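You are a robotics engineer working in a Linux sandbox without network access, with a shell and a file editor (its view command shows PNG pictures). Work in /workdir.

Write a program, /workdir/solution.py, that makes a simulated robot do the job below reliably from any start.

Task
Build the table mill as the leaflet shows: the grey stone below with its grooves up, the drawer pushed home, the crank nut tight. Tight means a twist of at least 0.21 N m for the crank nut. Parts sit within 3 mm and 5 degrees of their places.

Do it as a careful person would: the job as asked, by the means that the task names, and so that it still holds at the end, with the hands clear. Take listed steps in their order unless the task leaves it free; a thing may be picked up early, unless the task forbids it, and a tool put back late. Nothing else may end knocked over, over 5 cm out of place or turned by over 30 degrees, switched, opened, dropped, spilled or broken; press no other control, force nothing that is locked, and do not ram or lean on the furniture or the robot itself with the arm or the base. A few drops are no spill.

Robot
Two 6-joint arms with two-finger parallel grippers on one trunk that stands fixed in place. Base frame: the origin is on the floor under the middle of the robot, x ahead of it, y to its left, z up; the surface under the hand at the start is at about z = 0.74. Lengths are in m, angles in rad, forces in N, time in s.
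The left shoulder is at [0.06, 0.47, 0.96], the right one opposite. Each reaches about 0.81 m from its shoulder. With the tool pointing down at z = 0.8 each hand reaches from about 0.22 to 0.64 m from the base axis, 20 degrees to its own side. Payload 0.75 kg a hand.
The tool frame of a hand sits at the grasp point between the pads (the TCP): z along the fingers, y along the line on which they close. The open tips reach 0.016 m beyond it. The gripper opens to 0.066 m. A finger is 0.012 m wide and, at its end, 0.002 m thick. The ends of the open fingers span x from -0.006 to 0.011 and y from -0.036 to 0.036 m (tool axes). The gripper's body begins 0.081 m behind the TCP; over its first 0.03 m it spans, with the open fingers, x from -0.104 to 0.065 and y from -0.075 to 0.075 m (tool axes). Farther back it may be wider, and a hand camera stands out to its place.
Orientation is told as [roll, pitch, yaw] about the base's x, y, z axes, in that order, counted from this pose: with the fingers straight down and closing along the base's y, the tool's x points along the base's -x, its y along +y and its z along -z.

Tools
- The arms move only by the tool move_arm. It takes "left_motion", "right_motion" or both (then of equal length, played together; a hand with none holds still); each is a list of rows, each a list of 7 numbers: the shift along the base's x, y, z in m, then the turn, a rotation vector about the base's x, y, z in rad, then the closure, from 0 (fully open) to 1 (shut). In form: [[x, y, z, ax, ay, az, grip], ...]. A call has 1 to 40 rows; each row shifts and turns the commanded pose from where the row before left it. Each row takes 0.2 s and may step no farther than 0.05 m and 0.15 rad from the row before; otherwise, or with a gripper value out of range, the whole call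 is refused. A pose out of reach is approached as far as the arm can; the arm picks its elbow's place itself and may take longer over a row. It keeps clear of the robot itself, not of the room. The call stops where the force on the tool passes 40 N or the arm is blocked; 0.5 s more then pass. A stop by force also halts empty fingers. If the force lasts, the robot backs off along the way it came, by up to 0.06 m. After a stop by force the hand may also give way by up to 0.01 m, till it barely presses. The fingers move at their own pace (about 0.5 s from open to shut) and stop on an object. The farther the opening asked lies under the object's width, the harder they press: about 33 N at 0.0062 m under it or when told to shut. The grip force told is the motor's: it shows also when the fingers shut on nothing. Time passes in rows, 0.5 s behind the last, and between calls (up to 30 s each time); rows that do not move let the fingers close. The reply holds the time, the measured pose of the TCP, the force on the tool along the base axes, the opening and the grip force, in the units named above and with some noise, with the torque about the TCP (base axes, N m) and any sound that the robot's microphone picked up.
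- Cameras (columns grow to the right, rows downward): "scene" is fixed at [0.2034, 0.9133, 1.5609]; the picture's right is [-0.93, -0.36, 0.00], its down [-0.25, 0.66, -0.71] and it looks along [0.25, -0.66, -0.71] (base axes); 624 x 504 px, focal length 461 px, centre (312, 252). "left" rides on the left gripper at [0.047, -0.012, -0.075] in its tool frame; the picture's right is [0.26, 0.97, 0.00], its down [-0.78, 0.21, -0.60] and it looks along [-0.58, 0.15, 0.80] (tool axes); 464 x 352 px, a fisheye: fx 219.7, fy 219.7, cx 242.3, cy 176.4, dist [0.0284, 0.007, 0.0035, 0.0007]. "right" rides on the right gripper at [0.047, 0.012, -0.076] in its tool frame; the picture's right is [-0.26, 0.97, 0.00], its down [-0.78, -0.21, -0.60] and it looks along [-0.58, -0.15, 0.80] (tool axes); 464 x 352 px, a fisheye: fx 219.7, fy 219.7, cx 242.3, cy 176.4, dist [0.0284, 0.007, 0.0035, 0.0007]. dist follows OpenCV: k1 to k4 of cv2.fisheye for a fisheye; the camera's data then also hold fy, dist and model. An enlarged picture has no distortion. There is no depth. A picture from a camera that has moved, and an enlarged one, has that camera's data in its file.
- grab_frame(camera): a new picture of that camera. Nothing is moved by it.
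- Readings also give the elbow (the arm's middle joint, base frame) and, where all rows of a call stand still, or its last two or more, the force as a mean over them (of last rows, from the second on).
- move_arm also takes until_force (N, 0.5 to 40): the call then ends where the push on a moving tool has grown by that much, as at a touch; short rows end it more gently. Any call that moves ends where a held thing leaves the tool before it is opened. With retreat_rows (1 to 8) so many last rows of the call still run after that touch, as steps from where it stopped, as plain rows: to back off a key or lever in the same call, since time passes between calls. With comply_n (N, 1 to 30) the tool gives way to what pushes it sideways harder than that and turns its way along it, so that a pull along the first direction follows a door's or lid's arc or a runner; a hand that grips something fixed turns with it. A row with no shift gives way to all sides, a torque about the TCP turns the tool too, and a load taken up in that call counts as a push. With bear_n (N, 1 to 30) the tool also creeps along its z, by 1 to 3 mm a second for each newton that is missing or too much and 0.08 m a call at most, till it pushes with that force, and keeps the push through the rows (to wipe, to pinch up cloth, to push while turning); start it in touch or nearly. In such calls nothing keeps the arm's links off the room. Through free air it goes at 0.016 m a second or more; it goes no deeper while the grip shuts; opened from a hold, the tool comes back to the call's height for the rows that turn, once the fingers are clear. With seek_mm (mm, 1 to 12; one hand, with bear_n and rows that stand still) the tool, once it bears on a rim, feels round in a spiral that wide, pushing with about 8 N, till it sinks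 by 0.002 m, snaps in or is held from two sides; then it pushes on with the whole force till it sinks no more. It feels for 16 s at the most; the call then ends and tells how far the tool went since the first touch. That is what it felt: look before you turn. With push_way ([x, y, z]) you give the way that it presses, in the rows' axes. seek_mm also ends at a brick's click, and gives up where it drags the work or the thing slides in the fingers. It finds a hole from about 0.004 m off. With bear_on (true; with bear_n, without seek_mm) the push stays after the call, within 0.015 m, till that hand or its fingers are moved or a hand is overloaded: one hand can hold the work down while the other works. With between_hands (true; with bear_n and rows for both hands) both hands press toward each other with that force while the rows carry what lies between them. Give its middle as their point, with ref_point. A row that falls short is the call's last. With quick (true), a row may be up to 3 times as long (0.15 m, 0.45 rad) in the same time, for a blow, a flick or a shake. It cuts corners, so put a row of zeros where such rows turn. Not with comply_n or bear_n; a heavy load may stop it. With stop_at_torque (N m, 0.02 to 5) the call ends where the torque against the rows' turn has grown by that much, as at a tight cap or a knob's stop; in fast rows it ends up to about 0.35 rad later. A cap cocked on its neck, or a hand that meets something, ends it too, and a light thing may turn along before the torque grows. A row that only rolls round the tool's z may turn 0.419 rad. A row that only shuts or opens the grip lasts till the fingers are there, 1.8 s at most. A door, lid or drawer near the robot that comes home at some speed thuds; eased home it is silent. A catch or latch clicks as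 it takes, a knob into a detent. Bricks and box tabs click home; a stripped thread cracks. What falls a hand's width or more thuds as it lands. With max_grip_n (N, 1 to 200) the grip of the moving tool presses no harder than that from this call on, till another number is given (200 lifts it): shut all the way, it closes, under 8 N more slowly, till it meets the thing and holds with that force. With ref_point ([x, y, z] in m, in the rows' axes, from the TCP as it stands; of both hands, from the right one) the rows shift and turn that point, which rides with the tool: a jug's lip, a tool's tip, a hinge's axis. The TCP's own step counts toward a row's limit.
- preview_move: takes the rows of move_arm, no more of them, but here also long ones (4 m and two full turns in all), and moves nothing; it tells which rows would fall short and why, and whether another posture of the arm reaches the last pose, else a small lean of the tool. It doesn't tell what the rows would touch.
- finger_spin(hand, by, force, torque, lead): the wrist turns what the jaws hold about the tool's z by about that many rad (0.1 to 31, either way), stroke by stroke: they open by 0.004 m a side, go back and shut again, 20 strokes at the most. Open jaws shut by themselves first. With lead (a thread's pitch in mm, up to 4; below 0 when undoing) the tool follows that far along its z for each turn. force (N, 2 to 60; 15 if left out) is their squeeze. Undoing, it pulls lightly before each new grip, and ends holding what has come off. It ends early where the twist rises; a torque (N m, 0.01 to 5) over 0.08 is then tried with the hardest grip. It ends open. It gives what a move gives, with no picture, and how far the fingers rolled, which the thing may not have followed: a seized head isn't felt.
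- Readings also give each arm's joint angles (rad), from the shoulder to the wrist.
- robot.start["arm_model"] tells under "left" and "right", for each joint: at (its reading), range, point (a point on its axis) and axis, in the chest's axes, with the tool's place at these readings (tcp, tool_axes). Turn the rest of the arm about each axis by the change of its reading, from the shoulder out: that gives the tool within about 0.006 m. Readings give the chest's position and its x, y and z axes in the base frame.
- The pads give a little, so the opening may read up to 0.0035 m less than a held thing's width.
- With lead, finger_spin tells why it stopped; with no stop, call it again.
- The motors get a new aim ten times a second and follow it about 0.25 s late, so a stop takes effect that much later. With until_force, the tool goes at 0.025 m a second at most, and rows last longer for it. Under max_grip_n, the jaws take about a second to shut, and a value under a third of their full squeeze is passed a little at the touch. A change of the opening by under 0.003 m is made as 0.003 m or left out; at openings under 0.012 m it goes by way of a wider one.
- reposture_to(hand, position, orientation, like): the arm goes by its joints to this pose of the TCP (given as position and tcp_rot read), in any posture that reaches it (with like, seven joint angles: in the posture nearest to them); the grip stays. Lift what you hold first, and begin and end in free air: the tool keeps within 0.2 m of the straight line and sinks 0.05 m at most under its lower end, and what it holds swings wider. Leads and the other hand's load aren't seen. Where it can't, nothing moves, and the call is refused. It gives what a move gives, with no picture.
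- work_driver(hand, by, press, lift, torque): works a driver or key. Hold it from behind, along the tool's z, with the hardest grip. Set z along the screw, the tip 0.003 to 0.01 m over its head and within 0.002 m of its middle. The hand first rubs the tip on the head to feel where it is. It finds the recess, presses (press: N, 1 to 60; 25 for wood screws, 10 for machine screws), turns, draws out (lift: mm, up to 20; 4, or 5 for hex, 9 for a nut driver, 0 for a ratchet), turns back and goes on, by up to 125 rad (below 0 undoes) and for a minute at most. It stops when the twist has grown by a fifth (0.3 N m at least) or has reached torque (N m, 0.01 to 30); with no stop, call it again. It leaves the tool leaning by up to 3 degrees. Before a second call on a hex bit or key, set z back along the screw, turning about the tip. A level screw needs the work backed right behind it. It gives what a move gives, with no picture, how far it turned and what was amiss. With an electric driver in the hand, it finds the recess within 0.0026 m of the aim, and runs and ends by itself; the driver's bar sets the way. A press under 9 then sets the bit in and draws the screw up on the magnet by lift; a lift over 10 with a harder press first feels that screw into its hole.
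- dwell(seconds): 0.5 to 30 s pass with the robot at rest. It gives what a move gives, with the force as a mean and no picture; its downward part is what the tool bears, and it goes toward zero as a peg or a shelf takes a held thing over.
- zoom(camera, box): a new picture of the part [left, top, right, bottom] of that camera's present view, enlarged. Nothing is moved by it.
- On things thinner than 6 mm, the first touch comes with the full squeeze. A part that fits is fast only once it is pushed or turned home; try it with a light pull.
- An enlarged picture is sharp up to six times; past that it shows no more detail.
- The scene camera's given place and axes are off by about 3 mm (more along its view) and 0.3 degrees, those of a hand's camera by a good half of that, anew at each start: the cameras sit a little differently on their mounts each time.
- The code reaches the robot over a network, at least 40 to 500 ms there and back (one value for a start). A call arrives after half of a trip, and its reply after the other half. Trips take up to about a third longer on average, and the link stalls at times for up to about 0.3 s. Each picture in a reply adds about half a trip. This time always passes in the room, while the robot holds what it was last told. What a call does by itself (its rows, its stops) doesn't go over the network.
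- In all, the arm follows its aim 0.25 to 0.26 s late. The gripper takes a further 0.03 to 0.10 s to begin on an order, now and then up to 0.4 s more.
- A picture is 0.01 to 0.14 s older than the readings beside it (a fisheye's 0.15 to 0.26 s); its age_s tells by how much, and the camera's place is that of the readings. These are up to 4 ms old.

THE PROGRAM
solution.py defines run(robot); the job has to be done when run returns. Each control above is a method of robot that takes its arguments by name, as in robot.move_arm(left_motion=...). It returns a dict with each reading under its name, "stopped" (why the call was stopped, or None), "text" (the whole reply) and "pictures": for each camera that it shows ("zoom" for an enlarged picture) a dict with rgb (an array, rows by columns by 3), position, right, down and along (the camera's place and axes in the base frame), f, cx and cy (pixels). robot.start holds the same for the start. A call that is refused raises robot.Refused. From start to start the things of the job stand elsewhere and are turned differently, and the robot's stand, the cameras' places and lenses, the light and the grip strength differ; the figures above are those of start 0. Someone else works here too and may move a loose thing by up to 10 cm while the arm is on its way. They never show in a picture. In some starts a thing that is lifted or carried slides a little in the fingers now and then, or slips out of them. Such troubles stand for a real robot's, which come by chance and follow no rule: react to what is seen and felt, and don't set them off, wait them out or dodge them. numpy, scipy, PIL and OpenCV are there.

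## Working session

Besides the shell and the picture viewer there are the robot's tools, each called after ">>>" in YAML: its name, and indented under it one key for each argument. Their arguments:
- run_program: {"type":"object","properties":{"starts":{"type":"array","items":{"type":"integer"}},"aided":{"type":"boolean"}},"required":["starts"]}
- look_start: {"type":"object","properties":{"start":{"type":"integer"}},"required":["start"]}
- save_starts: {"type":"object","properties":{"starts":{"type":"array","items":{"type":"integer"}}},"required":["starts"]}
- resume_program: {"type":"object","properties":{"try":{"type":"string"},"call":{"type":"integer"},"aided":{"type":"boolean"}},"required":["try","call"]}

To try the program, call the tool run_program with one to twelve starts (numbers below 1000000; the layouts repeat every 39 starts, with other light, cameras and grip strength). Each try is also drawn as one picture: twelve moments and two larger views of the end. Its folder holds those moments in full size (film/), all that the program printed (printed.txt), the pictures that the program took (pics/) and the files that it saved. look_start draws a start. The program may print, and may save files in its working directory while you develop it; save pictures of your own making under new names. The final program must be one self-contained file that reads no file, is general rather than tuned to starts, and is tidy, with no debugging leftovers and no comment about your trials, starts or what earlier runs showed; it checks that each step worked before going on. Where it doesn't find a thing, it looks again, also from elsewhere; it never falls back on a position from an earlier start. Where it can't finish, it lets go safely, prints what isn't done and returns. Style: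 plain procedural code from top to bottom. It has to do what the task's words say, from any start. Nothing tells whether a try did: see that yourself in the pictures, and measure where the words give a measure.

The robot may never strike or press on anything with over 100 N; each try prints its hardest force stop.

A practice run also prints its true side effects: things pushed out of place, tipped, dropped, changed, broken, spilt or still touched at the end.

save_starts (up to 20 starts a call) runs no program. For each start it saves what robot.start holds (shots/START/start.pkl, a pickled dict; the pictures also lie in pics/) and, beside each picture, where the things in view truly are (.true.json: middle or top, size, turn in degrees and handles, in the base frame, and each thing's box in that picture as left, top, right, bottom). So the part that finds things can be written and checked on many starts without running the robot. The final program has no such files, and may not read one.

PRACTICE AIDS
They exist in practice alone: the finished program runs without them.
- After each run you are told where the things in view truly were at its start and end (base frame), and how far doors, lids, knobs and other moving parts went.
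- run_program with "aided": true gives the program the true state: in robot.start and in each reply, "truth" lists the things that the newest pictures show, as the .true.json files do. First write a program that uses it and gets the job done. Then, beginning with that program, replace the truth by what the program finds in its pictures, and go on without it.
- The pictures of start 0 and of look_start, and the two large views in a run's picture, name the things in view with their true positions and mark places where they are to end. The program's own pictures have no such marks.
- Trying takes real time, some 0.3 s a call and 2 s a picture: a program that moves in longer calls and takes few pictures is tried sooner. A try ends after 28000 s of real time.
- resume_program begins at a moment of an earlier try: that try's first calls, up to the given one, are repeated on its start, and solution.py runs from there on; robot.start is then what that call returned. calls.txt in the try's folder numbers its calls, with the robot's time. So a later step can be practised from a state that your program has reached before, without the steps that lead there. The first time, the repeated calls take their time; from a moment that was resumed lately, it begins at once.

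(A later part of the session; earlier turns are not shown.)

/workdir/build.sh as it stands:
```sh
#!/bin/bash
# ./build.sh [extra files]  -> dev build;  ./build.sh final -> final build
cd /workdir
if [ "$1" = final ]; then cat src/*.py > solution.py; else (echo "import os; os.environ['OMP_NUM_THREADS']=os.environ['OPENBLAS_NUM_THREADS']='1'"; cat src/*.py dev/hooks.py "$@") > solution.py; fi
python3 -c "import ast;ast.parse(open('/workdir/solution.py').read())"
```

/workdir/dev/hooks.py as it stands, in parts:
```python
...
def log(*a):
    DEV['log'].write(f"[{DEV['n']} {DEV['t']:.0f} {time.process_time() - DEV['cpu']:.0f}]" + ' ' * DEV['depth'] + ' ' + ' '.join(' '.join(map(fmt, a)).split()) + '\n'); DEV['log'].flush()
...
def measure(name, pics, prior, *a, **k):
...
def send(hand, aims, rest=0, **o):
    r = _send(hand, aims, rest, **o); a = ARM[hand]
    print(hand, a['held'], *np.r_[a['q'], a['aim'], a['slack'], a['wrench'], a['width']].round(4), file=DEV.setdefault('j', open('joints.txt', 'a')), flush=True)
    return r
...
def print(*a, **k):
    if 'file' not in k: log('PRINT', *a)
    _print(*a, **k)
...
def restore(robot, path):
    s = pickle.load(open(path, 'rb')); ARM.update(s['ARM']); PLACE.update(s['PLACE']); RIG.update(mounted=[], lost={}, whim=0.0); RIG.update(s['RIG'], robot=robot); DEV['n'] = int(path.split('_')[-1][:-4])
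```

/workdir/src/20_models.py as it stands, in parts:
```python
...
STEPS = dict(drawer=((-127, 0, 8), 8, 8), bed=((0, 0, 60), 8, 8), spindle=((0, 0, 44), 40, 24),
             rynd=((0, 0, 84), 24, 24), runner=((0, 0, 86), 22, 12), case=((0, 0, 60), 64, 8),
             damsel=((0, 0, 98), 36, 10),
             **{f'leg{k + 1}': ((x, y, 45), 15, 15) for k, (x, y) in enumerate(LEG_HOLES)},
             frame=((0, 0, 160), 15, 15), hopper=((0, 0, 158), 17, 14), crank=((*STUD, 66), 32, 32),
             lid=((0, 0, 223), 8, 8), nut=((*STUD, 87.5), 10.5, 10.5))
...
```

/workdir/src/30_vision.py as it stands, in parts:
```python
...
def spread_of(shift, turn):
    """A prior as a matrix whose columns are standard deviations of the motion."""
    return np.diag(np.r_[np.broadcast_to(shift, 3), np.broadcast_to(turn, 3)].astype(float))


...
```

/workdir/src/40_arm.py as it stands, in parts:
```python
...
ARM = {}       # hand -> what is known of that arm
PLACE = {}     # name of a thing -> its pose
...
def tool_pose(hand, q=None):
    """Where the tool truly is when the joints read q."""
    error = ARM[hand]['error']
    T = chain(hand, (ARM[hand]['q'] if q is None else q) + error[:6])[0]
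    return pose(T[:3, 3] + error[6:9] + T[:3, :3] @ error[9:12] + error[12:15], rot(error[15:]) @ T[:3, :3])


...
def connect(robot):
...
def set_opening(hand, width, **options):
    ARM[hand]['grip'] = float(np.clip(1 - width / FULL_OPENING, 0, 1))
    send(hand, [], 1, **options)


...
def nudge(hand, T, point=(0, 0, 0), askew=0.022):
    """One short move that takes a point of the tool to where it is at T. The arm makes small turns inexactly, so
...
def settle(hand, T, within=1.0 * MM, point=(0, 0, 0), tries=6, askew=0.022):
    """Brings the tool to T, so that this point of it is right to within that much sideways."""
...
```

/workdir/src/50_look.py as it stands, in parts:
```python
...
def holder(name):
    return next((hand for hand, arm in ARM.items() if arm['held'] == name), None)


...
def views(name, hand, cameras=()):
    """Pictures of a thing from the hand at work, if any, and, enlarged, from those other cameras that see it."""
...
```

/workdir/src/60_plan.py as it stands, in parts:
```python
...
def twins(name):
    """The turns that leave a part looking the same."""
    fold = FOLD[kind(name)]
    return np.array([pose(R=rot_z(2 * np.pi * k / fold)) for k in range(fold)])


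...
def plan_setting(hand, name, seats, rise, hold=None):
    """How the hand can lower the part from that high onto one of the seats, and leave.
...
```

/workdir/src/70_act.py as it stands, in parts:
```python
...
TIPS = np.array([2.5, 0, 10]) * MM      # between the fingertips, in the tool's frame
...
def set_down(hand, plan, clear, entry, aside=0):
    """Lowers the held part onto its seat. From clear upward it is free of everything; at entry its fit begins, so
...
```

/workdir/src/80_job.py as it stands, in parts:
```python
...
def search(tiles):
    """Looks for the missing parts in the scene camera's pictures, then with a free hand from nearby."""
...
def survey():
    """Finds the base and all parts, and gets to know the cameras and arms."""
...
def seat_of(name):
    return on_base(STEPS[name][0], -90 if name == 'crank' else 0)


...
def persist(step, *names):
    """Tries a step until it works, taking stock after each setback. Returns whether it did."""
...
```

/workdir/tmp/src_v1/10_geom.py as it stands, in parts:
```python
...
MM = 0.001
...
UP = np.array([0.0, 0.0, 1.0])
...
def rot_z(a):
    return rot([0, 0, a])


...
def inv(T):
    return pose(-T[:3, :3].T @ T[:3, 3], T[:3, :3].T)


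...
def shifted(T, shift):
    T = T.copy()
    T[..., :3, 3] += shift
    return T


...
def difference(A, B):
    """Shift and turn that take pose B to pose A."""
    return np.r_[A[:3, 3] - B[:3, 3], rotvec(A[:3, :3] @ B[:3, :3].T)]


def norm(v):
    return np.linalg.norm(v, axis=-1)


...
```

```bash
cd /workdir && cat > dev/e7.py <<'EOF'
def main(robot):
    restore(robot, '/workdir/runs/032_start3/dbg/state_547.pkl')
    hand, name = 'left', 'leg1'; arm = ARM[hand]; seat0 = seat_of(name)
    plan = plan_setting(hand, name, seat0 @ twins(name), 0.035)[1]; seat = plan['seat']
    class Stop(Exception): pass
    global relax
    keep = relax
    def relax(h, j=1):
        if not np.isscalar(j): raise Stop
        keep(h, j)
    try: set_down(hand, plan, 0.015, 0.015)
    except Stop: pass
    relax = keep
    rng = np.random.default_rng(SEED)
    T0 = seat @ inv(arm['in_hand'])
    for k in range(40):
        a = rng.uniform(0, 6.28) if k % 2 else -0.8 + 0.3 * rng.normal()
        d = np.r_[rot_z(a)[:2, 0] * rng.uniform(2, 5) * MM, rng.uniform(-1, 1.5) * MM]
        nudge(hand, shifted(T0, d), TIPS, 0.1); nudge(hand, shifted(T0, d), TIPS, 0.1)
        measure(name, views(name, hand, ['scene']), spread_of(2 * MM, 0.03))
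        off = difference(PLACE[name], seat)[:5] * 1e3; F = arm['wrench'][:3]
        arm['held'] = None
        set_opening(hand, 0.027); send(hand, [], 3)
        PLACE[name] = seat.copy()
        ok = measure(name, views(name, None, ['scene']), spread_of(1 * MM, 0.02))
        log('CYCLE', k, off, F, ok)
        if not ok: return
        settle(hand, T0, 1.2 * MM, TIPS, 3, 0.05)
        set_opening(hand, 0)
        arm.update(held=name, in_hand=inv(tool_pose(hand)) @ PLACE[name])
SEED = 0
EOF
./build.sh dev/e7.py
```

```text
(no output)
```

>>> resume_program:
  try: "032_start3"
  call: 547

```text
start 3: the program ran to its end; ended at 893 s after 140 calls; force stops 0; side effects: none; picture: runs/033_start3/film.png
truly, at the start (base frame, m): flour drawer middle [0.315, -0.078, 0.768], turned 89.0 degrees; bed stone middle [0.581, 0.32, 0.764], turned -73.0 degrees; mill spindle middle [0.35, 0.52, 0.784], turned -90.0 degrees; iron rynd middle [0.467, 0.449, 0.759], turned 73.0 degrees; runner stone middle [0.415, 0.335, 0.767], turned -90.0 degrees; stone case middle [0.606, 0.496, 0.789], turned 28.0 degrees; brass damsel middle [0.378, 0.481, 0.779], turned -88.0 degrees; turned leg middle [0.35, -0.165, 0.817], turned -90.0 degrees; turned leg middle [0.35, -0.215, 0.817], turned -90.0 degrees; turned leg middle [0.35, -0.265, 0.817], turned -90.0 degrees; turned leg middle [0.35, -0.315, 0.817], turned -90.0 degrees; hopper frame middle [0.588, -0.273, 0.758], turned 28.0 degrees; mill hopper middle [0.565, -0.105, 0.788], turned -90.0 degrees; hopper lid middle [0.455, -0.075, 0.767], turned -90.0 degrees; crank handle middle [0.312, 0.249, 0.775], turned 111.0 degrees; crank nut middle [0.36, 0.025, 0.761], turned -90.0 degrees
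truly, at the end (base frame, m): flour drawer middle [0.467, 0.155, 0.776], turned -90.0 degrees; iron rynd middle [0.524, 0.155, 0.843], turned 158.0 degrees; runner stone middle [0.524, 0.155, 0.853], turned 14.0 degrees; stone case middle [0.524, 0.155, 0.849], turned 0.0 degrees; brass damsel middle [0.525, 0.154, 0.877], turned 109.0 degrees; turned leg middle [0.763, 0.195, 0.749], turned 53.0 degrees; turned leg middle [0.35, -0.215, 0.817], turned -90.0 degrees; turned leg middle [0.35, -0.265, 0.817], turned -90.0 degrees; turned leg middle [0.35, -0.315, 0.817], turned -90.0 degrees; hopper frame middle [0.588, -0.273, 0.758], turned 28.0 degrees; mill hopper middle [0.565, -0.105, 0.788], turned -90.0 degrees; hopper lid middle [0.455, -0.075, 0.767], turned -90.0 degrees; crank handle middle [0.312, 0.249, 0.775], turned 111.0 degrees; crank nut middle [0.36, 0.025, 0.761], turned -90.0 degrees; mill frame middle [0.49, 0.11, 0.801], turned -90.0 degrees; mill parts board middle [0.455, 0.11, 0.758], turned -90.0 degrees
```

```bash
cd /workdir; grep "CYCLE\|REPLY\|Trace\|Error" runs/033_start3/log.txt | cut -c1-150;  grep -v calibrate runs/033_start3/log.txt | tail -12 | cut -c1-150
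```

```text
[596 809 4] CYCLE 0 [0.1 0 0.7 30.7 33.3] [-11.6 6.2 2.6] True
[607 819 4] CYCLE 1 [0.2 -0.3 5.9 42.1 43.7] [2.8 -3.4 2.3] True
[618 830 5] CYCLE 2 [0.1 -0.5 0.6 17.4 32] [10.7 -6.5 3] True
[628 839 5] CYCLE 3 [-0.3 -0.5 2.8 53 54.2] [2.3 -2.5 2.3] True
[637 847 5] CYCLE 4 [0.2 -1.1 5.2 12.3 13.8] [-11.2 8.4 -1.9] True
[647 856 6] CYCLE 5 [0.5 0.4 1.1 -1 2.3] [0.1 -1.9 0] True
[657 866 7] CYCLE 6 [0.2 -0.3 0.8 34.1 30.8] [4.4 -3.6 5.3] True
[666 874 7] CYCLE 7 [0.4 0 2.3 -13.4 10] [-3.4 0.3 -0.9] True
[677 884 7] CYCLE 8 [0.5 -0.4 0.6 26.4 15.1] [-0.8 0 2] True
[687 893 8] CYCLE 9 [0.3 -0.1 1.7 37.1 38] [-3 0.9 1.3] False
[677 884 7] measure leg1 True score 0.79 s:0.79/165 moved [0.7 -0.4 0.1 -1.3 0.9 1.4]
[677 884 7] OFF leg1 [0.6 -0.5 0.1 -1.2 1.1] yaw 0.1 free
[677 884 7] CYCLE 8 [0.5 -0.4 0.6 26.4 15.1] [-0.8 0 2] True
[679 887 7] settle (2) left [0.7 0.2 1.2 0.5 -1.9 -9.7]
[680 888 7] set_opening (1) left 0.0 -> 16.0
[684 890 7] measure leg1 True score 0.76 l:0.72/147 s:0.80/173 moved [-2.6 1.7 2 54.8 55.7 10.7]
[684 890 7] OFF leg1 [0.3 -0.1 1.7 41.9 32.9] yaw 0.4 left
[685 892 7] set_opening (1) left 27.0 -> 26.8
[687 893 8] measure leg1 False score 0.03 s:0.03/148 moved [0 0 0 0 0 0]
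[687 893 8] OFF leg1 [0 0 0 0 0] yaw -0.0 free
[687 893 8] CYCLE 9 [0.3 -0.1 1.7 37.1 38] [-3 0.9 1.3] False
[687 893 8] END MB 184
```

```bash
cd /workdir && cat > dev/e8.py <<'EOF'
def main(robot):
    S = int(os.getcwd().split('start')[-1]); cond = CONDS[S]
    connect(robot); survey()
    class Stop(Exception): pass
    global relax
    keep = relax; name = 'leg1'; STEPS[name] = STEPS['leg4']
    def relax(h, j=1):
        if not np.isscalar(j) and norm((PLACE[name] - seat_of(name))[:2, 3]) < 0.01: raise Stop
        keep(h, j)
    try: persist(mount, name)
    except Stop: pass
    relax = keep
    hand = holder(name); arm = ARM[hand]
    seat = min(seat_of(name) @ twins(name), key=lambda T: norm(difference(T, PLACE[name])))
    rng = np.random.default_rng(S)
    T0 = seat @ inv(arm['in_hand'])
    for k in range(60):
        d = np.r_[rot_z(rng.uniform(0, 6.28))[:2, 0] * rng.uniform(3, 5) * MM, 1 * MM]
        nudge(hand, shifted(T0, d), TIPS, 0.1)
        if cond in 'AD': nudge(hand, shifted(T0, d), TIPS, 0.1)
        else: settle(hand, shifted(T0, UP * (0.003 if cond == 'C' else -0.001)), 0.9 * MM, TIPS, 4, 0.1)
        measure(name, views(name, hand, ['scene']), spread_of(2 * MM, 0.03))
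        off = difference(PLACE[name], seat)[:5] * 1e3; F = arm['wrench'][:3]
        arm['held'] = None
        if cond == 'D': set_opening(hand, 0, max_grip_n=1); send(hand, [], 3); log('soft', arm['width'] * 1e3)
        set_opening(hand, 0.027, max_grip_n=200); send(hand, [], 2)
        PLACE[name] = seat.copy()
        ok = measure(name, views(name, hand, ['scene']), spread_of(1 * MM, 0.02))
        log('CYCLE', cond, k, off, F, ok)
        if not ok: return
        settle(hand, T0, 1.5 * MM, TIPS, 3, 0.05)
        set_opening(hand, 0)
        arm.update(held=name, in_hand=inv(tool_pose(hand)) @ PLACE[name])
CONDS = {0: 'A', 39: 'B', 78: 'C', 3: 'D', 8: 'A', 12: 'B', 5: 'C', 6: 'D'}
EOF
./build.sh dev/e8.py; free -m | head -2
```

```text
               total        used        free      shared  buff/cache   available
Mem:            3984         346        3658          13         207        3638
```

>>> run_program:
  starts: [0,39,78,3,8,12,5,6]

```text
start 0: the program ran to its end; ended at 200 s after 128 calls; force stops 0; side effects: none; picture: runs/034_start0/film.png
truly, at the start (base frame, m): flour drawer middle [0.305, -0.043, 0.768], turned 116.0 degrees; bed stone middle [0.597, 0.356, 0.764], turned -52.0 degrees; mill spindle middle [0.35, 0.52, 0.784], turned -90.0 degrees; iron rynd middle [0.296, 0.436, 0.759], turned 98.0 degrees; runner stone middle [0.424, 0.34, 0.767], turned 158.0 degrees; stone case middle [0.54, 0.53, 0.789], turned -103.0 degrees; brass damsel middle [0.393, 0.47, 0.779], turned 149.0 degrees; turned leg middle [0.35, -0.165, 0.817], turned -90.0 degrees; turned leg middle [0.35, -0.215, 0.817], turned -90.0 degrees; turned leg middle [0.35, -0.265, 0.817], turned -90.0 degrees; turned leg middle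 [0.35, -0.315, 0.817], turned -90.0 degrees; hopper frame middle [0.521, -0.32, 0.758], turned 8.0 degrees; mill hopper middle [0.627, -0.109, 0.788], turned -151.0 degrees; hopper lid middle [0.455, -0.075, 0.767], turned -90.0 degrees; crank handle middle [0.292, 0.558, 0.775], turned 65.0 degrees; crank nut middle [0.36, 0.025, 0.761], turned -90.0 degrees
truly, at the end (base frame, m): flour drawer middle [0.305, -0.043, 0.768], turned 116.0 degrees; bed stone middle [0.597, 0.356, 0.764], turned -52.0 degrees; mill spindle middle [0.35, 0.52, 0.784], turned -90.0 degrees; iron rynd middle [0.296, 0.436, 0.759], turned 98.0 degrees; runner stone middle [0.424, 0.34, 0.767], turned 158.0 degrees; stone case middle [0.54, 0.53, 0.789], turned -103.0 degrees; brass damsel middle [0.393, 0.47, 0.779], turned 149.0 degrees; turned leg middle [0.358, 0.08, 0.761], turned -150.0 degrees; turned leg middle [0.35, -0.215, 0.817], turned -90.0 degrees; turned leg middle [0.35, -0.265, 0.817], turned -90.0 degrees; turned leg middle [0.35, -0.315, 0.817], turned -90.0 degrees; hopper frame middle [0.521, -0.32, 0.758], turned 8.0 degrees; mill hopper middle [0.627, -0.109, 0.788], turned -151.0 degrees; hopper lid middle [0.455, -0.075, 0.767], turned -90.0 degrees; crank handle middle [0.292, 0.558, 0.775], turned 65.0 degrees; crank nut middle [0.36, 0.025, 0.761], turned -90.0 degrees

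start 39: the program ran to its end; ended at 1200 s after 825 calls; force stops 0; side effects: quern leg0 is still touched; picture: runs/034_start39/film.png
truly, at the start (base frame, m): flour drawer middle [0.305, -0.043, 0.768], turned 116.0 degrees; bed stone middle [0.597, 0.356, 0.764], turned -52.0 degrees; mill spindle middle [0.35, 0.52, 0.784], turned -90.0 degrees; iron rynd middle [0.296, 0.436, 0.759], turned 98.0 degrees; runner stone middle [0.424, 0.34, 0.767], turned 158.0 degrees; stone case middle [0.54, 0.53, 0.789], turned -103.0 degrees; brass damsel middle [0.393, 0.47, 0.779], turned 149.0 degrees; turned leg middle [0.35, -0.165, 0.817], turned -90.0 degrees; turned leg middle [0.35, -0.215, 0.817], turned -90.0 degrees; turned leg middle [0.35, -0.265, 0.817], turned -90.0 degrees; turned leg middle [0.35, -0.315, 0.817], turned -90.0 degrees; hopper frame middle [0.521, -0.32, 0.758], turned 8.0 degrees; mill hopper middle [0.627, -0.109, 0.788], turned -151.0 degrees; hopper lid middle [0.455, -0.075, 0.767], turned -90.0 degrees; crank handle middle [0.291, 0.558, 0.775], turned 65.0 degrees; crank nut middle [0.36, 0.025, 0.761], turned -90.0 degrees
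truly, at the end (base frame, m): flour drawer middle [0.305, -0.043, 0.768], turned 116.0 degrees; bed stone middle [0.597, 0.356, 0.764], turned -52.0 degrees; mill spindle middle [0.35, 0.52, 0.784], turned -90.0 degrees; iron rynd middle [0.296, 0.436, 0.759], turned 98.0 degrees; runner stone middle [0.424, 0.34, 0.767], turned 158.0 degrees; stone case middle [0.54, 0.53, 0.789], turned -103.0 degrees; brass damsel middle [0.393, 0.47, 0.779], turned 149.0 degrees; turned leg middle [0.456, 0.088, 0.862], turned 13.0 degrees; turned leg middle [0.35, -0.215, 0.817], turned -90.0 degrees; turned leg middle [0.35, -0.265, 0.817], turned -90.0 degrees; turned leg middle [0.35, -0.315, 0.817], turned -90.0 degrees; hopper frame middle [0.521, -0.32, 0.758], turned 8.0 degrees; mill hopper middle [0.627, -0.109, 0.788], turned -151.0 degrees; hopper lid middle [0.455, -0.075, 0.767], turned -90.0 degrees; crank handle middle [0.291, 0.558, 0.775], turned 65.0 degrees; crank nut middle [0.36, 0.025, 0.761], turned -90.0 degrees

start 78: the program ran to its end; ended at 542 s after 233 calls; force stops 0; side effects: none; picture: runs/034_start78/film.png
truly, at the start (base frame, m): flour drawer middle [0.305, -0.043, 0.768], turned 116.0 degrees; bed stone middle [0.597, 0.356, 0.764], turned -52.0 degrees; mill spindle middle [0.35, 0.52, 0.784], turned -90.0 degrees; iron rynd middle [0.296, 0.436, 0.759], turned 98.0 degrees; runner stone middle [0.424, 0.34, 0.767], turned 158.0 degrees; stone case middle [0.54, 0.53, 0.789], turned -103.0 degrees; brass damsel middle [0.393, 0.47, 0.779], turned 149.0 degrees; turned leg middle [0.35, -0.165, 0.817], turned -90.0 degrees; turned leg middle [0.35, -0.215, 0.817], turned -90.0 degrees; turned leg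 middle [0.35, -0.265, 0.817], turned -90.0 degrees; turned leg middle [0.35, -0.315, 0.817], turned -90.0 degrees; hopper frame middle [0.521, -0.32, 0.758], turned 8.0 degrees; mill hopper middle [0.627, -0.109, 0.788], turned -151.0 degrees; hopper lid middle [0.455, -0.075, 0.767], turned -90.0 degrees; crank handle middle [0.291, 0.558, 0.775], turned 65.0 degrees; crank nut middle [0.36, 0.025, 0.761], turned -90.0 degrees
truly, at the end (base frame, m): flour drawer middle [0.305, -0.043, 0.768], turned 116.0 degrees; bed stone middle [0.597, 0.356, 0.764], turned -52.0 degrees; mill spindle middle [0.35, 0.52, 0.784], turned -90.0 degrees; iron rynd middle [0.296, 0.436, 0.759], turned 98.0 degrees; runner stone middle [0.424, 0.34, 0.767], turned 158.0 degrees; stone case middle [0.54, 0.53, 0.789], turned -103.0 degrees; brass damsel middle [0.393, 0.47, 0.779], turned 149.0 degrees; turned leg middle [0.513, 0.124, 0.821], turned -62.0 degrees; turned leg middle [0.35, -0.215, 0.817], turned -90.0 degrees; turned leg middle [0.35, -0.265, 0.817], turned -90.0 degrees; turned leg middle [0.35, -0.315, 0.817], turned -90.0 degrees; hopper frame middle [0.521, -0.32, 0.758], turned 8.0 degrees; mill hopper middle [0.627, -0.109, 0.788], turned -151.0 degrees; hopper lid middle [0.455, -0.075, 0.767], turned -90.0 degrees; crank handle middle [0.291, 0.558, 0.775], turned 65.0 degrees; crank nut middle [0.36, 0.025, 0.761], turned -90.0 degrees

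start 3: the program ran to its end; ended at 329 s after 244 calls; force stops 0; side effects: none; picture: runs/034_start3/film.png
truly, at the start (base frame, m): flour drawer middle [0.315, -0.078, 0.768], turned 89.0 degrees; bed stone middle [0.581, 0.32, 0.764], turned -73.0 degrees; mill spindle middle [0.35, 0.52, 0.784], turned -90.0 degrees; iron rynd middle [0.467, 0.449, 0.759], turned 73.0 degrees; runner stone middle [0.415, 0.335, 0.767], turned -90.0 degrees; stone case middle [0.606, 0.496, 0.789], turned 28.0 degrees; brass damsel middle [0.378, 0.481, 0.779], turned -88.0 degrees; turned leg middle [0.35, -0.165, 0.817], turned -90.0 degrees; turned leg middle [0.35, -0.215, 0.817], turned -90.0 degrees; turned leg middle [0.35, -0.265, 0.817], turned -90.0 degrees; turned leg middle [0.35, -0.315, 0.817], turned -90.0 degrees; hopper frame middle [0.588, -0.273, 0.758], turned 28.0 degrees; mill hopper middle [0.565, -0.105, 0.788], turned -90.0 degrees; hopper lid middle [0.455, -0.075, 0.767], turned -90.0 degrees; crank handle middle [0.312, 0.249, 0.775], turned 111.0 degrees; crank nut middle [0.36, 0.025, 0.761], turned -90.0 degrees
truly, at the end (base frame, m): flour drawer middle [0.315, -0.078, 0.768], turned 89.0 degrees; bed stone middle [0.581, 0.32, 0.764], turned -73.0 degrees; mill spindle middle [0.35, 0.52, 0.784], turned -90.0 degrees; iron rynd middle [0.467, 0.449, 0.759], turned 73.0 degrees; runner stone middle [0.415, 0.335, 0.767], turned -90.0 degrees; stone case middle [0.606, 0.496, 0.789], turned 28.0 degrees; brass damsel middle [0.378, 0.481, 0.779], turned -88.0 degrees; turned leg middle [0.474, 0.143, 0.821], turned 136.0 degrees; turned leg middle [0.35, -0.215, 0.817], turned -90.0 degrees; turned leg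 middle [0.35, -0.265, 0.817], turned -90.0 degrees; turned leg middle [0.35, -0.315, 0.817], turned -90.0 degrees; hopper frame middle [0.588, -0.273, 0.758], turned 28.0 degrees; mill hopper middle [0.565, -0.105, 0.788], turned -90.0 degrees; hopper lid middle [0.455, -0.078, 0.767], turned -89.0 degrees; crank handle middle [0.312, 0.249, 0.775], turned 111.0 degrees; crank nut middle [0.36, 0.025, 0.761], turned -90.0 degrees

start 8: the program ran to its end; ended at 403 s after 406 calls; force stops 0; side effects: none; picture: runs/034_start8/film.png
truly, at the start (base frame, m): flour drawer middle [0.334, -0.156, 0.768], turned -80.0 degrees; bed stone middle [0.596, 0.303, 0.764], turned -62.0 degrees; mill spindle middle [0.35, 0.47, 0.784], turned -90.0 degrees; iron rynd middle [0.297, 0.441, 0.759], turned -101.0 degrees; runner stone middle [0.444, 0.256, 0.767], turned 0.0 degrees; stone case middle [0.551, 0.482, 0.789], turned 83.0 degrees; brass damsel middle [0.397, 0.522, 0.779], turned 12.0 degrees; turned leg middle [0.35, -0.215, 0.817], turned -90.0 degrees; turned leg middle [0.35, -0.265, 0.817], turned -90.0 degrees; turned leg middle [0.35, -0.315, 0.817], turned -90.0 degrees; turned leg middle [0.35, -0.365, 0.817], turned -90.0 degrees; hopper frame middle [0.561, -0.322, 0.758], turned 84.0 degrees; mill hopper middle [0.598, -0.152, 0.788], turned 167.0 degrees; hopper lid middle [0.455, -0.125, 0.767], turned -90.0 degrees; crank handle middle [0.326, 0.283, 0.775], turned -157.0 degrees; crank nut middle [0.36, -0.025, 0.761], turned -90.0 degrees
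truly, at the end (base frame, m): flour drawer middle [0.334, -0.156, 0.768], turned -80.0 degrees; bed stone middle [0.596, 0.303, 0.764], turned -62.0 degrees; mill spindle middle [0.35, 0.47, 0.784], turned -90.0 degrees; iron rynd middle [0.297, 0.441, 0.759], turned -101.0 degrees; runner stone middle [0.444, 0.256, 0.767], turned 0.0 degrees; stone case middle [0.551, 0.482, 0.789], turned 83.0 degrees; brass damsel middle [0.397, 0.522, 0.779], turned 12.0 degrees; turned leg middle [0.503, 0.116, 0.821], turned -38.0 degrees; turned leg middle [0.35, -0.265, 0.817], turned -90.0 degrees; turned leg middle [0.35, -0.315, 0.817], turned -90.0 degrees; turned leg middle [0.35, -0.365, 0.817], turned -90.0 degrees; hopper frame middle [0.561, -0.322, 0.758], turned 84.0 degrees; mill hopper middle [0.598, -0.152, 0.788], turned 167.0 degrees; hopper lid middle [0.455, -0.128, 0.767], turned -88.0 degrees; crank handle middle [0.326, 0.283, 0.775], turned -157.0 degrees; crank nut middle [0.36, -0.025, 0.761], turned -90.0 degrees

start 12: the program ran to its end; ended at 826 s after 669 calls; force stops 0; side effects: quern leg0 is still touched; picture: runs/034_start12/film.png
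truly, at the start (base frame, m): flour drawer middle [0.348, -0.08, 0.768], turned -90.0 degrees; bed stone middle [0.595, 0.325, 0.764], turned 50.0 degrees; mill spindle middle [0.35, 0.52, 0.784], turned -90.0 degrees; iron rynd middle [0.274, 0.109, 0.757], turned -178.0 degrees; runner stone middle [0.428, 0.383, 0.767], turned 27.0 degrees; stone case middle [0.534, 0.553, 0.789], turned -4.0 degrees; brass damsel middle [0.334, 0.226, 0.779], turned -76.0 degrees; turned leg middle [0.35, -0.165, 0.817], turned -90.0 degrees; turned leg middle [0.35, -0.215, 0.817], turned -90.0 degrees; turned leg middle [0.35, -0.265, 0.817], turned -90.0 degrees; turned leg middle [0.35, -0.315, 0.817], turned -90.0 degrees; hopper frame middle [0.459, -0.32, 0.758], turned 175.0 degrees; mill hopper middle [0.625, -0.166, 0.788], turned 76.0 degrees; hopper lid middle [0.455, -0.075, 0.767], turned -90.0 degrees; crank handle middle [0.39, 0.576, 0.775], turned -24.0 degrees; crank nut middle [0.36, 0.025, 0.761], turned -90.0 degrees
truly, at the end (base frame, m): flour drawer middle [0.348, -0.08, 0.768], turned -90.0 degrees; bed stone middle [0.595, 0.325, 0.764], turned 50.0 degrees; mill spindle middle [0.35, 0.52, 0.784], turned -90.0 degrees; iron rynd middle [0.272, 0.109, 0.756], turned -178.0 degrees; runner stone middle [0.428, 0.383, 0.767], turned 27.0 degrees; stone case middle [0.534, 0.553, 0.789], turned -4.0 degrees; brass damsel middle [0.334, 0.226, 0.779], turned -76.0 degrees; turned leg middle [0.441, 0.075, 0.873], turned -20.0 degrees; turned leg middle [0.35, -0.215, 0.817], turned -90.0 degrees; turned leg middle [0.35, -0.265, 0.817], turned -90.0 degrees; turned leg middle [0.35, -0.315, 0.817], turned -90.0 degrees; hopper frame middle [0.459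, -0.32, 0.758], turned 175.0 degrees; mill hopper middle [0.625, -0.166, 0.788], turned 76.0 degrees; hopper lid middle [0.455, -0.075, 0.767], turned -90.0 degrees; crank handle middle [0.39, 0.576, 0.775], turned -24.0 degrees; crank nut middle [0.36, 0.025, 0.761], turned -90.0 degrees

start 5: the program ran to its end; ended at 414 s after 426 calls; force stops 0; side effects: none; picture: runs/034_start5/film.png
truly, at the start (base frame, m): flour drawer middle [0.325, -0.1, 0.768], turned 63.0 degrees; bed stone middle [0.604, 0.335, 0.764], turned 177.0 degrees; mill spindle middle [0.35, 0.52, 0.784], turned -90.0 degrees; iron rynd middle [0.298, 0.461, 0.759], turned 35.0 degrees; runner stone middle [0.415, 0.335, 0.767], turned -90.0 degrees; stone case middle [0.581, 0.513, 0.789], turned -150.0 degrees; brass damsel middle [0.293, 0.537, 0.779], turned 122.0 degrees; turned leg middle [0.35, -0.165, 0.817], turned -90.0 degrees; turned leg middle [0.35, -0.215, 0.817], turned -90.0 degrees; turned leg middle [0.35, -0.265, 0.817], turned -90.0 degrees; turned leg middle [0.35, -0.315, 0.817], turned -90.0 degrees; hopper frame middle [0.542, -0.264, 0.758], turned -176.0 degrees; mill hopper middle [0.565, -0.105, 0.788], turned -90.0 degrees; hopper lid middle [0.455, -0.075, 0.767], turned -90.0 degrees; crank handle middle [0.316, 0.336, 0.775], turned -90.0 degrees; crank nut middle [0.36, 0.025, 0.761], turned -90.0 degrees
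truly, at the end (base frame, m): flour drawer middle [0.325, -0.1, 0.768], turned 63.0 degrees; bed stone middle [0.604, 0.335, 0.764], turned 177.0 degrees; mill spindle middle [0.35, 0.52, 0.784], turned -90.0 degrees; iron rynd middle [0.298, 0.461, 0.759], turned 35.0 degrees; runner stone middle [0.415, 0.335, 0.767], turned -90.0 degrees; stone case middle [0.581, 0.513, 0.789], turned -150.0 degrees; brass damsel middle [0.293, 0.537, 0.779], turned 122.0 degrees; turned leg middle [0.424, 0.044, 0.862], turned -53.0 degrees; turned leg middle [0.35, -0.215, 0.817], turned -90.0 degrees; turned leg middle [0.35, -0.265, 0.817], turned -90.0 degrees; turned leg middle [0.35, -0.315, 0.817], turned -90.0 degrees; hopper frame middle [0.543, -0.268, 0.758], turned -174.0 degrees; mill hopper middle [0.565, -0.105, 0.788], turned -90.0 degrees; hopper lid middle [0.474, -0.141, 0.767], turned -87.0 degrees; crank handle middle [0.316, 0.336, 0.775], turned -90.0 degrees; crank nut middle [0.36, 0.025, 0.761], turned -90.0 degrees

start 6: the program ran to its end; ended at 245 s after 148 calls; force stops 0; side effects: none; picture: runs/034_start6/film.png
truly, at the start (base frame, m): flour drawer middle [0.307, -0.097, 0.768], turned -135.0 degrees; bed stone middle [0.612, 0.331, 0.764], turned -160.0 degrees; mill spindle middle [0.35, 0.52, 0.784], turned -90.0 degrees; iron rynd middle [0.298, 0.223, 0.759], turned 12.0 degrees; runner stone middle [0.437, 0.349, 0.767], turned -5.0 degrees; stone case middle [0.517, 0.5, 0.789], turned -177.0 degrees; brass damsel middle [0.314, 0.415, 0.779], turned -15.0 degrees; turned leg middle [0.35, -0.165, 0.817], turned -90.0 degrees; turned leg middle [0.35, -0.215, 0.817], turned -90.0 degrees; turned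 leg middle [0.35, -0.265, 0.817], turned -90.0 degrees; turned leg middle [0.35, -0.315, 0.817], turned -90.0 degrees; hopper frame middle [0.595, -0.331, 0.758], turned -164.0 degrees; mill hopper middle [0.565, -0.105, 0.788], turned -90.0 degrees; hopper lid middle [0.455, -0.075, 0.767], turned -90.0 degrees; crank handle middle [0.3, 0.504, 0.775], turned 75.0 degrees; crank nut middle [0.36, 0.025, 0.761], turned -90.0 degrees
truly, at the end (base frame, m): flour drawer middle [0.307, -0.097, 0.768], turned -135.0 degrees; bed stone middle [0.612, 0.331, 0.764], turned -160.0 degrees; mill spindle middle [0.35, 0.52, 0.784], turned -90.0 degrees; iron rynd middle [0.298, 0.223, 0.759], turned 12.0 degrees; runner stone middle [0.437, 0.349, 0.767], turned -5.0 degrees; stone case middle [0.517, 0.5, 0.789], turned -177.0 degrees; brass damsel middle [0.314, 0.415, 0.779], turned -15.0 degrees; turned leg middle [0.511, 0.103, 0.821], turned 122.0 degrees; turned leg middle [0.35, -0.215, 0.817], turned -90.0 degrees; turned leg middle [0.35, -0.265, 0.817], turned -90.0 degrees; turned leg middle [0.35, -0.315, 0.817], turned -90.0 degrees; hopper frame middle [0.595, -0.331, 0.758], turned -164.0 degrees; mill hopper middle [0.565, -0.105, 0.788], turned -90.0 degrees; hopper lid middle [0.455, -0.075, 0.767], turned -90.0 degrees; crank handle middle [0.3, 0.504, 0.775], turned 75.0 degrees; crank nut middle [0.36, 0.025, 0.761], turned -90.0 degrees
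```

```bash
cd /workdir; for s in 0 39 78 3 8 12 5 6; do echo "== $s $(grep -c CYCLE runs/034_start$s/log.txt) $(grep -c Setback runs/034_start$s/log.txt)"; grep "CYCLE\|REPLY\|Trace\|Error" runs/034_start$s/log.txt | cut -c1-150 | tail -6; done
```

```text
== 0 5 0
[83 158 43] CYCLE A 0 [0 -0.3 1.6 43.3 -40.4] [-2.9 -4.5 -3.7] True
[94 167 44] CYCLE A 1 [0.5 0.1 1.5 -18.8 0] [0.2 2.4 -0.4] True
[106 178 44] CYCLE A 2 [0.5 -0.8 1.8 -0.3 -12.8] [9.3 15.5 -1.8] True
[117 190 46] CYCLE A 3 [0.1 -0.4 1.5 36.4 -47.2] [2.3 1.7 -3.8] True
[126 199 46] REPLY None ['heard: thud']
[128 199 48] CYCLE A 4 [0.1 -0.2 0.9 42.4 -46.5] [2 0.6 -5.7] False
== 39 60 0
[765 1124 366] CYCLE B 54 [-0.2 -0.4 0.2 -0.1 1.6] [10.6 14.4 1.5] True
[774 1135 369] CYCLE B 55 [-0.3 0.5 0.2 12.9 6] [-9.4 -14.1 -0.1] True
[789 1154 371] CYCLE B 56 [0.7 0.4 0.3 -2 -4.2] [9.8 13 1] True
[801 1168 375] CYCLE B 57 [0.9 0.6 1.4 1.7 -4.5] [3.9 4.6 3.7] True
[815 1185 377] CYCLE B 58 [0.8 0.6 0.1 -0.1 3.3] [6.7 8.6 3.8] True
[824 1196 380] CYCLE B 59 [0.2 0.4 0.2 -18.2 10] [1.4 0.8 3.7] True
== 78 11 0
[179 470 222] CYCLE C 5 [-0.5 -1.2 6.8 -139.1 85] [-2.2 -5 1] True
[187 481 222] CYCLE C 6 [0.1 -0.3 2.4 -14.1 1.7] [0.6 1.9 1.9] True
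[199 496 223] CYCLE C 7 [0.5 -0.1 3 -6.5 -4.6] [-10.4 -13 1.2] True
[210 511 223] CYCLE C 8 [0.2 -0.5 4.3 -11 6.8] [-5.6 -6.8 1] True
[222 526 223] CYCLE C 9 [-0.2 -0.1 3.4 -15 -1.7] [-3.9 -7.3 0.6] True
[233 541 224] CYCLE C 10 [-0.3 0.1 4.5 -9.8 -2.8] [-6.1 -9.2 -1.6] False
== 3 16 0
[189 270 48] CYCLE D 10 [0.1 -0.3 0.6 -38.5 32.2] [-12.3 -12.8 2.5] True
[201 283 49] CYCLE D 11 [0.2 -0.3 1.6 -24.3 7.3] [0 -2.5 0.5] True
[211 293 50] CYCLE D 12 [0.1 -0.3 1.5 -2.6 18.6] [-6.8 -4.9 0.1] True
[223 306 51] CYCLE D 13 [-0.7 -1 0.9 -1.5 -4.8] [11.6 13.1 -0.1] True
[233 317 53] CYCLE D 14 [-0.2 -0.4 0.8 -47.5 42.6] [-12.3 -13.2 4.4] True
[244 329 54] CYCLE D 15 [0.3 0 1.7 -3.7 5.1] [0.4 -1.2 -0.1] False
== 8 30 0
[360 361 65] CYCLE A 25 [-0.3 -0.4 3 -3.1 -13.1] [1.4 -1.6 -4.5] True
[372 371 68] CYCLE A 26 [0.1 0.6 2.2 75.1 -42.8] [0.7 -1.3 -4.1] True
[383 382 70] CYCLE A 27 [-0.6 0 0.9 -50.9 23] [6.6 4.7 8.5] True
[394 390 73] CYCLE A 28 [-0.4 0.1 1 -47.1 30.5] [-9.2 -9.7 4.4] True
[403 402 74] REPLY None ['heard: thud']
[406 403 76] CYCLE A 29 [-8 -8.4 7.1 42.7 9.5] [6 5.1 -3.7] False
== 12 50 0
[607 756 86] CYCLE B 44 [0.5 0.4 0.4 21.7 -15.6] [-1 -5 0.1] True
[619 771 87] CYCLE B 45 [-0.9 -1 1 -11.9 2.2] [10.6 14 -1] True
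[629 781 88] CYCLE B 46 [-0.9 -0.7 0.3 -12 0.8] [2.8 1.8 -0.2] True
[639 791 88] CYCLE B 47 [-0.9 -0.7 0.2 -9.5 0.1] [-1.8 -3.8 -0.7] True
[654 808 89] CYCLE B 48 [0 -0.1 0.1 6 -2.2] [-5.5 -10.6 5.7] True
[669 824 91] CYCLE B 49 [-1.1 -0.7 0.3 -22.2 11.9] [1.4 1.4 -0.7] False
== 5 27 0
[364 366 82] CYCLE C 21 [0.9 -0.2 0.6 -17.3 -2.1] [9.2 15.3 -0.2] True
[376 376 84] CYCLE C 22 [1 0.3 2.8 5 -14.8] [1.9 3.3 1.2] True
[384 380 84] CYCLE C 23 [0.3 0.8 0.3 1.5 3.7] [4.1 4.4 1.1] True
[399 392 85] CYCLE C 24 [0 -0.1 2.4 -19 19] [6.6 8.1 -3.6] True
[411 401 87] CYCLE C 25 [0.3 0.2 1.4 -5.3 -10.5] [-1.7 0.2 -5.8] True
[426 414 90] CYCLE C 26 [0.2 1.1 4.9 -9.4 -5.1] [7.9 12 -0.9] False
== 6 6 0
[86 176 47] CYCLE D 0 [-0.3 0 0.8 42 -26.7] [0.3 -1.4 -0.6] True
[99 190 48] CYCLE D 1 [-0.4 0.4 0.8 2.8 5.9] [-7.3 -13.6 0.4] True
[112 204 50] CYCLE D 2 [0.3 0.3 0.4 -9.4 15.6] [0.7 4.5 3.4] True
[124 219 52] CYCLE D 3 [-0.1 0.2 0.8 54.2 -35.1] [11.6 14.7 -2.9] True
[136 232 52] CYCLE D 4 [-0.7 -0.4 0.9 21 -8.8] [10.2 15.7 -2.6] True
[148 244 54] CYCLE D 5 [0 -0.3 0.6 -45.5 28.1] [-10.6 -13.7 3.7] False
```

```bash
cd /workdir && cat > tmp/cyc.py <<'EOF'
import re,glob,numpy as np
R=[]
for f in glob.glob('runs/03[34]_start*/log.txt'):
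    for l in open(f):
        m=re.search(r'CYCLE (\w )?(\d+) \[(.*?)\] \[(.*?)\] (\w+)',l)
        if m:
            o=np.array(m[3].split(),float); R.append((o[2],np.hypot(*o[3:]),m[5]=='False'))
R=np.array(R)
zs=[-5,.5,1,2,3.5,20]; ls=[0,8,14,22,35,300]
for a,b in zip(zs,zs[1:]):
    print(f'z {a:4}..{b:4}',*[f"{int(R[k,2].sum())}/{k.sum():<4}" for c,d in zip(ls,ls[1:]) for k in [(R[:,0]>=a)&(R[:,0]<b)&(R[:,1]>=c)&(R[:,1]<d)]])
print('lean',ls)
EOF
python3 tmp/cyc.py; grep -v "calibrate \(left\|right\) True\|slide\|settle" runs/034_start39/log.txt | head -70 | cut -c1-150
```

```text
z   -5.. 0.5 0/31   0/27   0/17   1/10   0/4   
z  0.5..   1 0/7    0/6    0/9    0/11   2/15  
z    1..   2 1/7    0/7    0/3    0/4    1/6   
z    2.. 3.5 0/2    0/7    0/8    0/4    0/3   
z  3.5..  20 0/3    2/8    0/7    0/4    1/5   
lean [0, 8, 14, 22, 35, 300]
[0 0 0] > survey
[11 7 29]  finds bed True 0.69@[598. 364.] 0.58@[426. 347.] 0.20@[520. 528.] 0.20@[ 677. -150.] 0.20@[ 618. -105.]
[11 7 29]  finds case True 0.73@[540. 538.] 0.72@[541. 538.] 0.72@[541. 538.] 0.18@[769. 555.] 0.14@[ 492. -341.]
[11 7 29]  finds crank True 0.53@[291. 565.] 0.51@[292. 564.] 0.26@[289. 565.] 0.23@[603. 352.] 0.21@[604. 368.]
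[11 7 29]  finds damsel False 0.52@[393. 478.] 0.29@[311. 603.] 0.29@[750. 582.] 0.25@[751. 374.] 0.23@[763. 404.]
[11 7 29]  finds drawer False 0.29@[774. 385.] 0.27@[762. 387.] 0.27@[ 497. -280.] 0.23@[772. 387.] 0.22@[568. 374.]
[11 7 29]  finds frame True 0.70@[ 526. -313.] 0.69@[ 526. -313.] 0.69@[ 525. -312.] 0.40@[ 278. -383.] 0.25@[265. 25.]
[11 7 29]  finds hopper True 0.66@[ 631. -101.] 0.63@[ 630. -100.] 0.63@[ 630. -100.] 0.30@[759. 249.] 0.27@[758. 535.]
[11 7 29]  finds lid True 0.69@[458. -67.] 0.68@[458. -67.] 0.68@[458. -67.] 0.65@[ 691. -170.] 0.59@[ 692. -173.]
[11 7 29]  finds nut False 0.42@[295. 444.] 0.40@[295. 444.] 0.39@[294. 444.] 0.28@[285. 558.] 0.26@[ 579. -231.]
[11 7 29]  finds runner True 0.75@[425. 348.] 0.50@[594. 366.] 0.21@[ 675. -148.] 0.21@[ 656. -123.] 0.18@[514. 530.]
[11 7 29]  finds rynd True 0.69@[296. 443.] 0.27@[286. 449.] 0.27@[568. 357.] 0.26@[582. 344.] 0.24@[592. 523.]
[11 7 101]  finds bed True 0.69@[598. 364.] 0.58@[426. 347.] 0.20@[520. 528.] 0.20@[ 677. -150.] 0.20@[ 618. -105.]
[11 7 101]  finds case True 0.73@[540. 538.] 0.72@[541. 538.] 0.72@[541. 538.] 0.18@[769. 555.] 0.14@[ 492. -341.]
[11 7 101]  finds crank True 0.53@[291. 565.] 0.51@[292. 564.] 0.26@[289. 565.] 0.23@[603. 352.] 0.21@[604. 368.]
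[11 7 101]  finds damsel True 0.52@[393. 478.] 0.31@[768. 386.] 0.30@[391. 478.] 0.29@[397. 477.] 0.29@[311. 603.]
[11 7 101]  finds drawer True 0.60@[774. 602.] 0.58@[756. 212.] 0.54@[753. 214.] 0.54@[346. 610.] 0.51@[378. 611.]
[11 7 101]  finds frame True 0.70@[ 526. -313.] 0.69@[ 526. -313.] 0.69@[ 525. -312.] 0.40@[ 278. -383.] 0.25@[265. 25.]
[11 7 101]  finds hopper True 0.66@[ 631. -101.] 0.63@[ 630. -100.] 0.63@[ 630. -100.] 0.30@[759. 249.] 0.27@[758. 535.]
[11 7 101]  finds lid True 0.69@[458. -67.] 0.68@[458. -67.] 0.68@[458. -67.] 0.65@[ 691. -170.] 0.59@[ 692. -173.]
[11 7 101]  finds nut False 0.42@[295. 444.] 0.40@[295. 444.] 0.39@[294. 444.] 0.39@[762. 275.] 0.38@[760. 279.]
[11 7 101]  finds runner True 0.75@[425. 348.] 0.50@[594. 366.] 0.21@[ 675. -148.] 0.21@[ 656. -123.] 0.18@[514. 530.]
[11 7 101]  finds rynd True 0.69@[296. 443.] 0.27@[286. 449.] 0.27@[568. 357.] 0.26@[582. 344.] 0.24@[592. 523.]
[12 49 101]  travel (1) left [2.5 -1.6 -0.4 -3 8 4.7]
[14 53 101]  travel (1) left [2.2 1.3 7.8 -18.3 -26.3 0.9]
[16 59 101]  travel (1) left [-1.4 -2.2 1.5 16.4 -1.2 7.4]
[18 62 101]  travel (1) left [-0.5 -1.2 0 1.1 -11.4 -3.9]
[20 66 101]  travel (1) left [-0.2 0.7 -4.7 3.9 3.7 -7]
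[21 66 103]  calibrate_mount (0) left [2 1.1 1.6 1.4 0.9 0.1] 0.8383358903379848
[22 72 104]  travel (1) left [0.1 0.3 -1 16.8 16.4 4.9]
[23 78 104]  travel (1) right [3.6 1.5 -2 2.9 6 -15.7]
[25 82 104]  travel (1) right [3.1 -3.4 10.4 24.4 -2.9 -3.3]
[27 88 104]  travel (1) right [-1.6 1.4 3.5 -18.9 -29.9 2.9]
[29 91 104]  travel (1) right [-0.8 1.2 2.6 17.2 -12.7 9.3]
[31 95 104]  travel (1) right [-3 -1.1 -6.1 -0.8 1.8 -4]
[32 95 106]  calibrate_mount (0) right [2.3 0.7 -3.1 -2.2 1.5 1.8] 0.7823999132091872
[33 101 106]  travel (1) right [-1.5 -2.3 1.5 -27.4 4.2 0]
[33 101 107]  measure drawer True score 0.55 s:0.55/145 moved [-4.9 -12.3 8.1 78.3 853.9 -83.6]
[33 101 108]  measure bed True score 0.75 s:0.80/188 s:0.79/274 s:0.79/260 l:0.67/87 moved [0.3 -0.2 -0.4 -1.2 0.5 0]
[33 101 108]  measure spindle True score 0.60 s:0.60/38 s:0.66/37 s:0.61/41 l:0.52/25 moved [-0.7 0.3 -0.1 -0.9 -1.7 0]
[33 101 108]  measure rynd True score 0.81 s:0.85/206 s:0.84/192 l:0.80/113 l:0.72/116 moved [0 0 0.1 0.3 -0.4 0]
[33 101 108]  measure runner True score 0.85 s:0.88/277 s:0.87/259 s:0.84/200 l:0.78/136 moved [-0.1 0 -0.2 2.8 2 0]
[33 101 108]  measure case True score 0.73 s:0.81/300 s:0.82/300 l:0.64/272 l:0.66/300 moved [0 0.1 0.1 0.6 -1 -0.5]
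[33 101 108]  measure damsel True score 0.60 s:0.61/93 s:0.62/86 s:0.65/98 l:0.54/61 moved [0.1 0 -0.4 3.3 4.1 0]
[33 101 108]  measure leg1 True score 0.69 s:0.00/0 s:0.00/0 s:0.00/0 r:0.69/71 moved [-0.3 0 0 -1.7 2.6 0]
[33 101 108]  measure leg2 True score 0.64 s:0.00/0 s:0.00/0 s:0.00/0 r:0.71/57 moved [-0.5 -0.3 0.3 -1.3 3.4 0]
[33 101 108]  measure leg3 True score 0.68 s:0.00/0 s:0.00/0 s:0.00/0 r:0.80/75 moved [-0.5 -0.4 0.5 0.7 2.1 0]
[33 101 108]  measure leg4 True score 0.78 s:0.00/0 s:0.00/0 r:0.78/80 moved [-0.3 0 -0.1 -2.6 0 0]
[33 101 109]  measure frame True score 0.77 s:0.80/300 s:0.79/189 s:0.79/300 r:0.69/193 moved [0 -0.1 -0.1 -0.6 -0.5 -0.4]
[33 101 109]  measure hopper True score 0.68 s:0.73/300 s:0.74/300 s:0.70/300 s:0.73/178 moved [-0.2 0.3 0.2 -0.5 1.6 -0.5]
[33 101 109]  measure crank True score 0.67 s:0.63/235 l:0.68/138 l:0.73/107 moved [0 0 0.1 4.3 -1.4 4.5]
[33 101 109]  measure lid True score 0.80 s:0.85/138 s:0.81/169 s:0.58/81 s:0.89/111 moved [0.1 -0.1 -0.1 -0.1 -0.1 -3]
[33 101 113]  finds nut False 0.28@[768. 368.] 0.26@[762. 552.] 0.26@[768. 368.] 0.25@[767. 368.] 0.25@[765. 555.]
[33 101 145]  finds nut False 0.39@[762. 275.] 0.38@[760. 279.] 0.37@[759. 275.] 0.37@[763. 371.] 0.32@[762. 369.]
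[34 137 145]  travel (1) right [8.3 3.2 8.1 36.5 23.9 10.8]
[35 137 146]  finds nut False 0.22@[227. -30.] 0.21@[227. -31.] 0.18@[244. -29.] 0.17@[246. -38.] 0.17@[243. -13.]
[35 137 151]  finds nut False 0.38@[268. -37.] 0.35@[291. 119.] 0.35@[291. 43.] 0.32@[309. -15.] 0.30@[244. -20.]
[36 150 153]  travel (1) left [2.6 -5.9 5.1 -13.8 -36 7.3]
[37 150 153]  finds nut False 0.21@[288. 183.] 0.19@[287. 190.] 0.18@[243. 391.] 0.18@[287. 172.] 0.17@[289. 183.]
[37 150 158]  finds nut False 0.23@[293. 147.] 0.22@[294. 192.] 0.21@[289. 186.] 0.21@[293. 150.] 0.21@[288. 183.]
[38 159 158]  travel (1) right [3.3 1.5 3.9 -11.9 -20.4 -4.9]
[39 159 159]  finds nut False 0.20@[ 520. -120.] 0.16@[ 520. -120.] 0.13@[710. 74.] 0.11@[568. -95.] 0.10@[701. 71.]
[39 159 164]  finds nut False 0.20@[ 520. -120.] 0.19@[ 556. -131.] 0.16@[ 520. -120.] 0.13@[ 552. -128.] 0.13@[710. 74.]
[40 170 165]  travel (1) left [2.7 2.4 8.5 -4.7 -29.8 -9.1]
[41 170 165]  finds nut False 0.24@[765. 378.] 0.24@[764. 377.] 0.23@[758. 282.] 0.21@[765. 379.] 0.20@[762. 178.]
[41 170 170]  finds nut False 0.39@[759. 280.] 0.35@[758. 281.] 0.29@[763. 380.] 0.27@[765. 378.] 0.27@[756. 382.]
[42 182 171]  travel (1) right [-5.4 -2.8 -11.3 -3.4 -11.7 10]
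[43 182 171]  finds nut False 0.16@[ 335. -192.] 0.16@[ 269. -317.] 0.12@[ 335. -187.] 0.11@[ 435. -417.] 0.11@[ 332. -188.]
[43 182 176]  finds nut False 0.22@[ 429. -417.] 0.21@[ 434. -417.] 0.21@[ 429. -417.] 0.16@[ 335. -192.] 0.16@[ 269. -317.]
[44 191 176]  travel (1) right [4.2 -1.3 6.7 -3.8 -32.5 -2.6]
```

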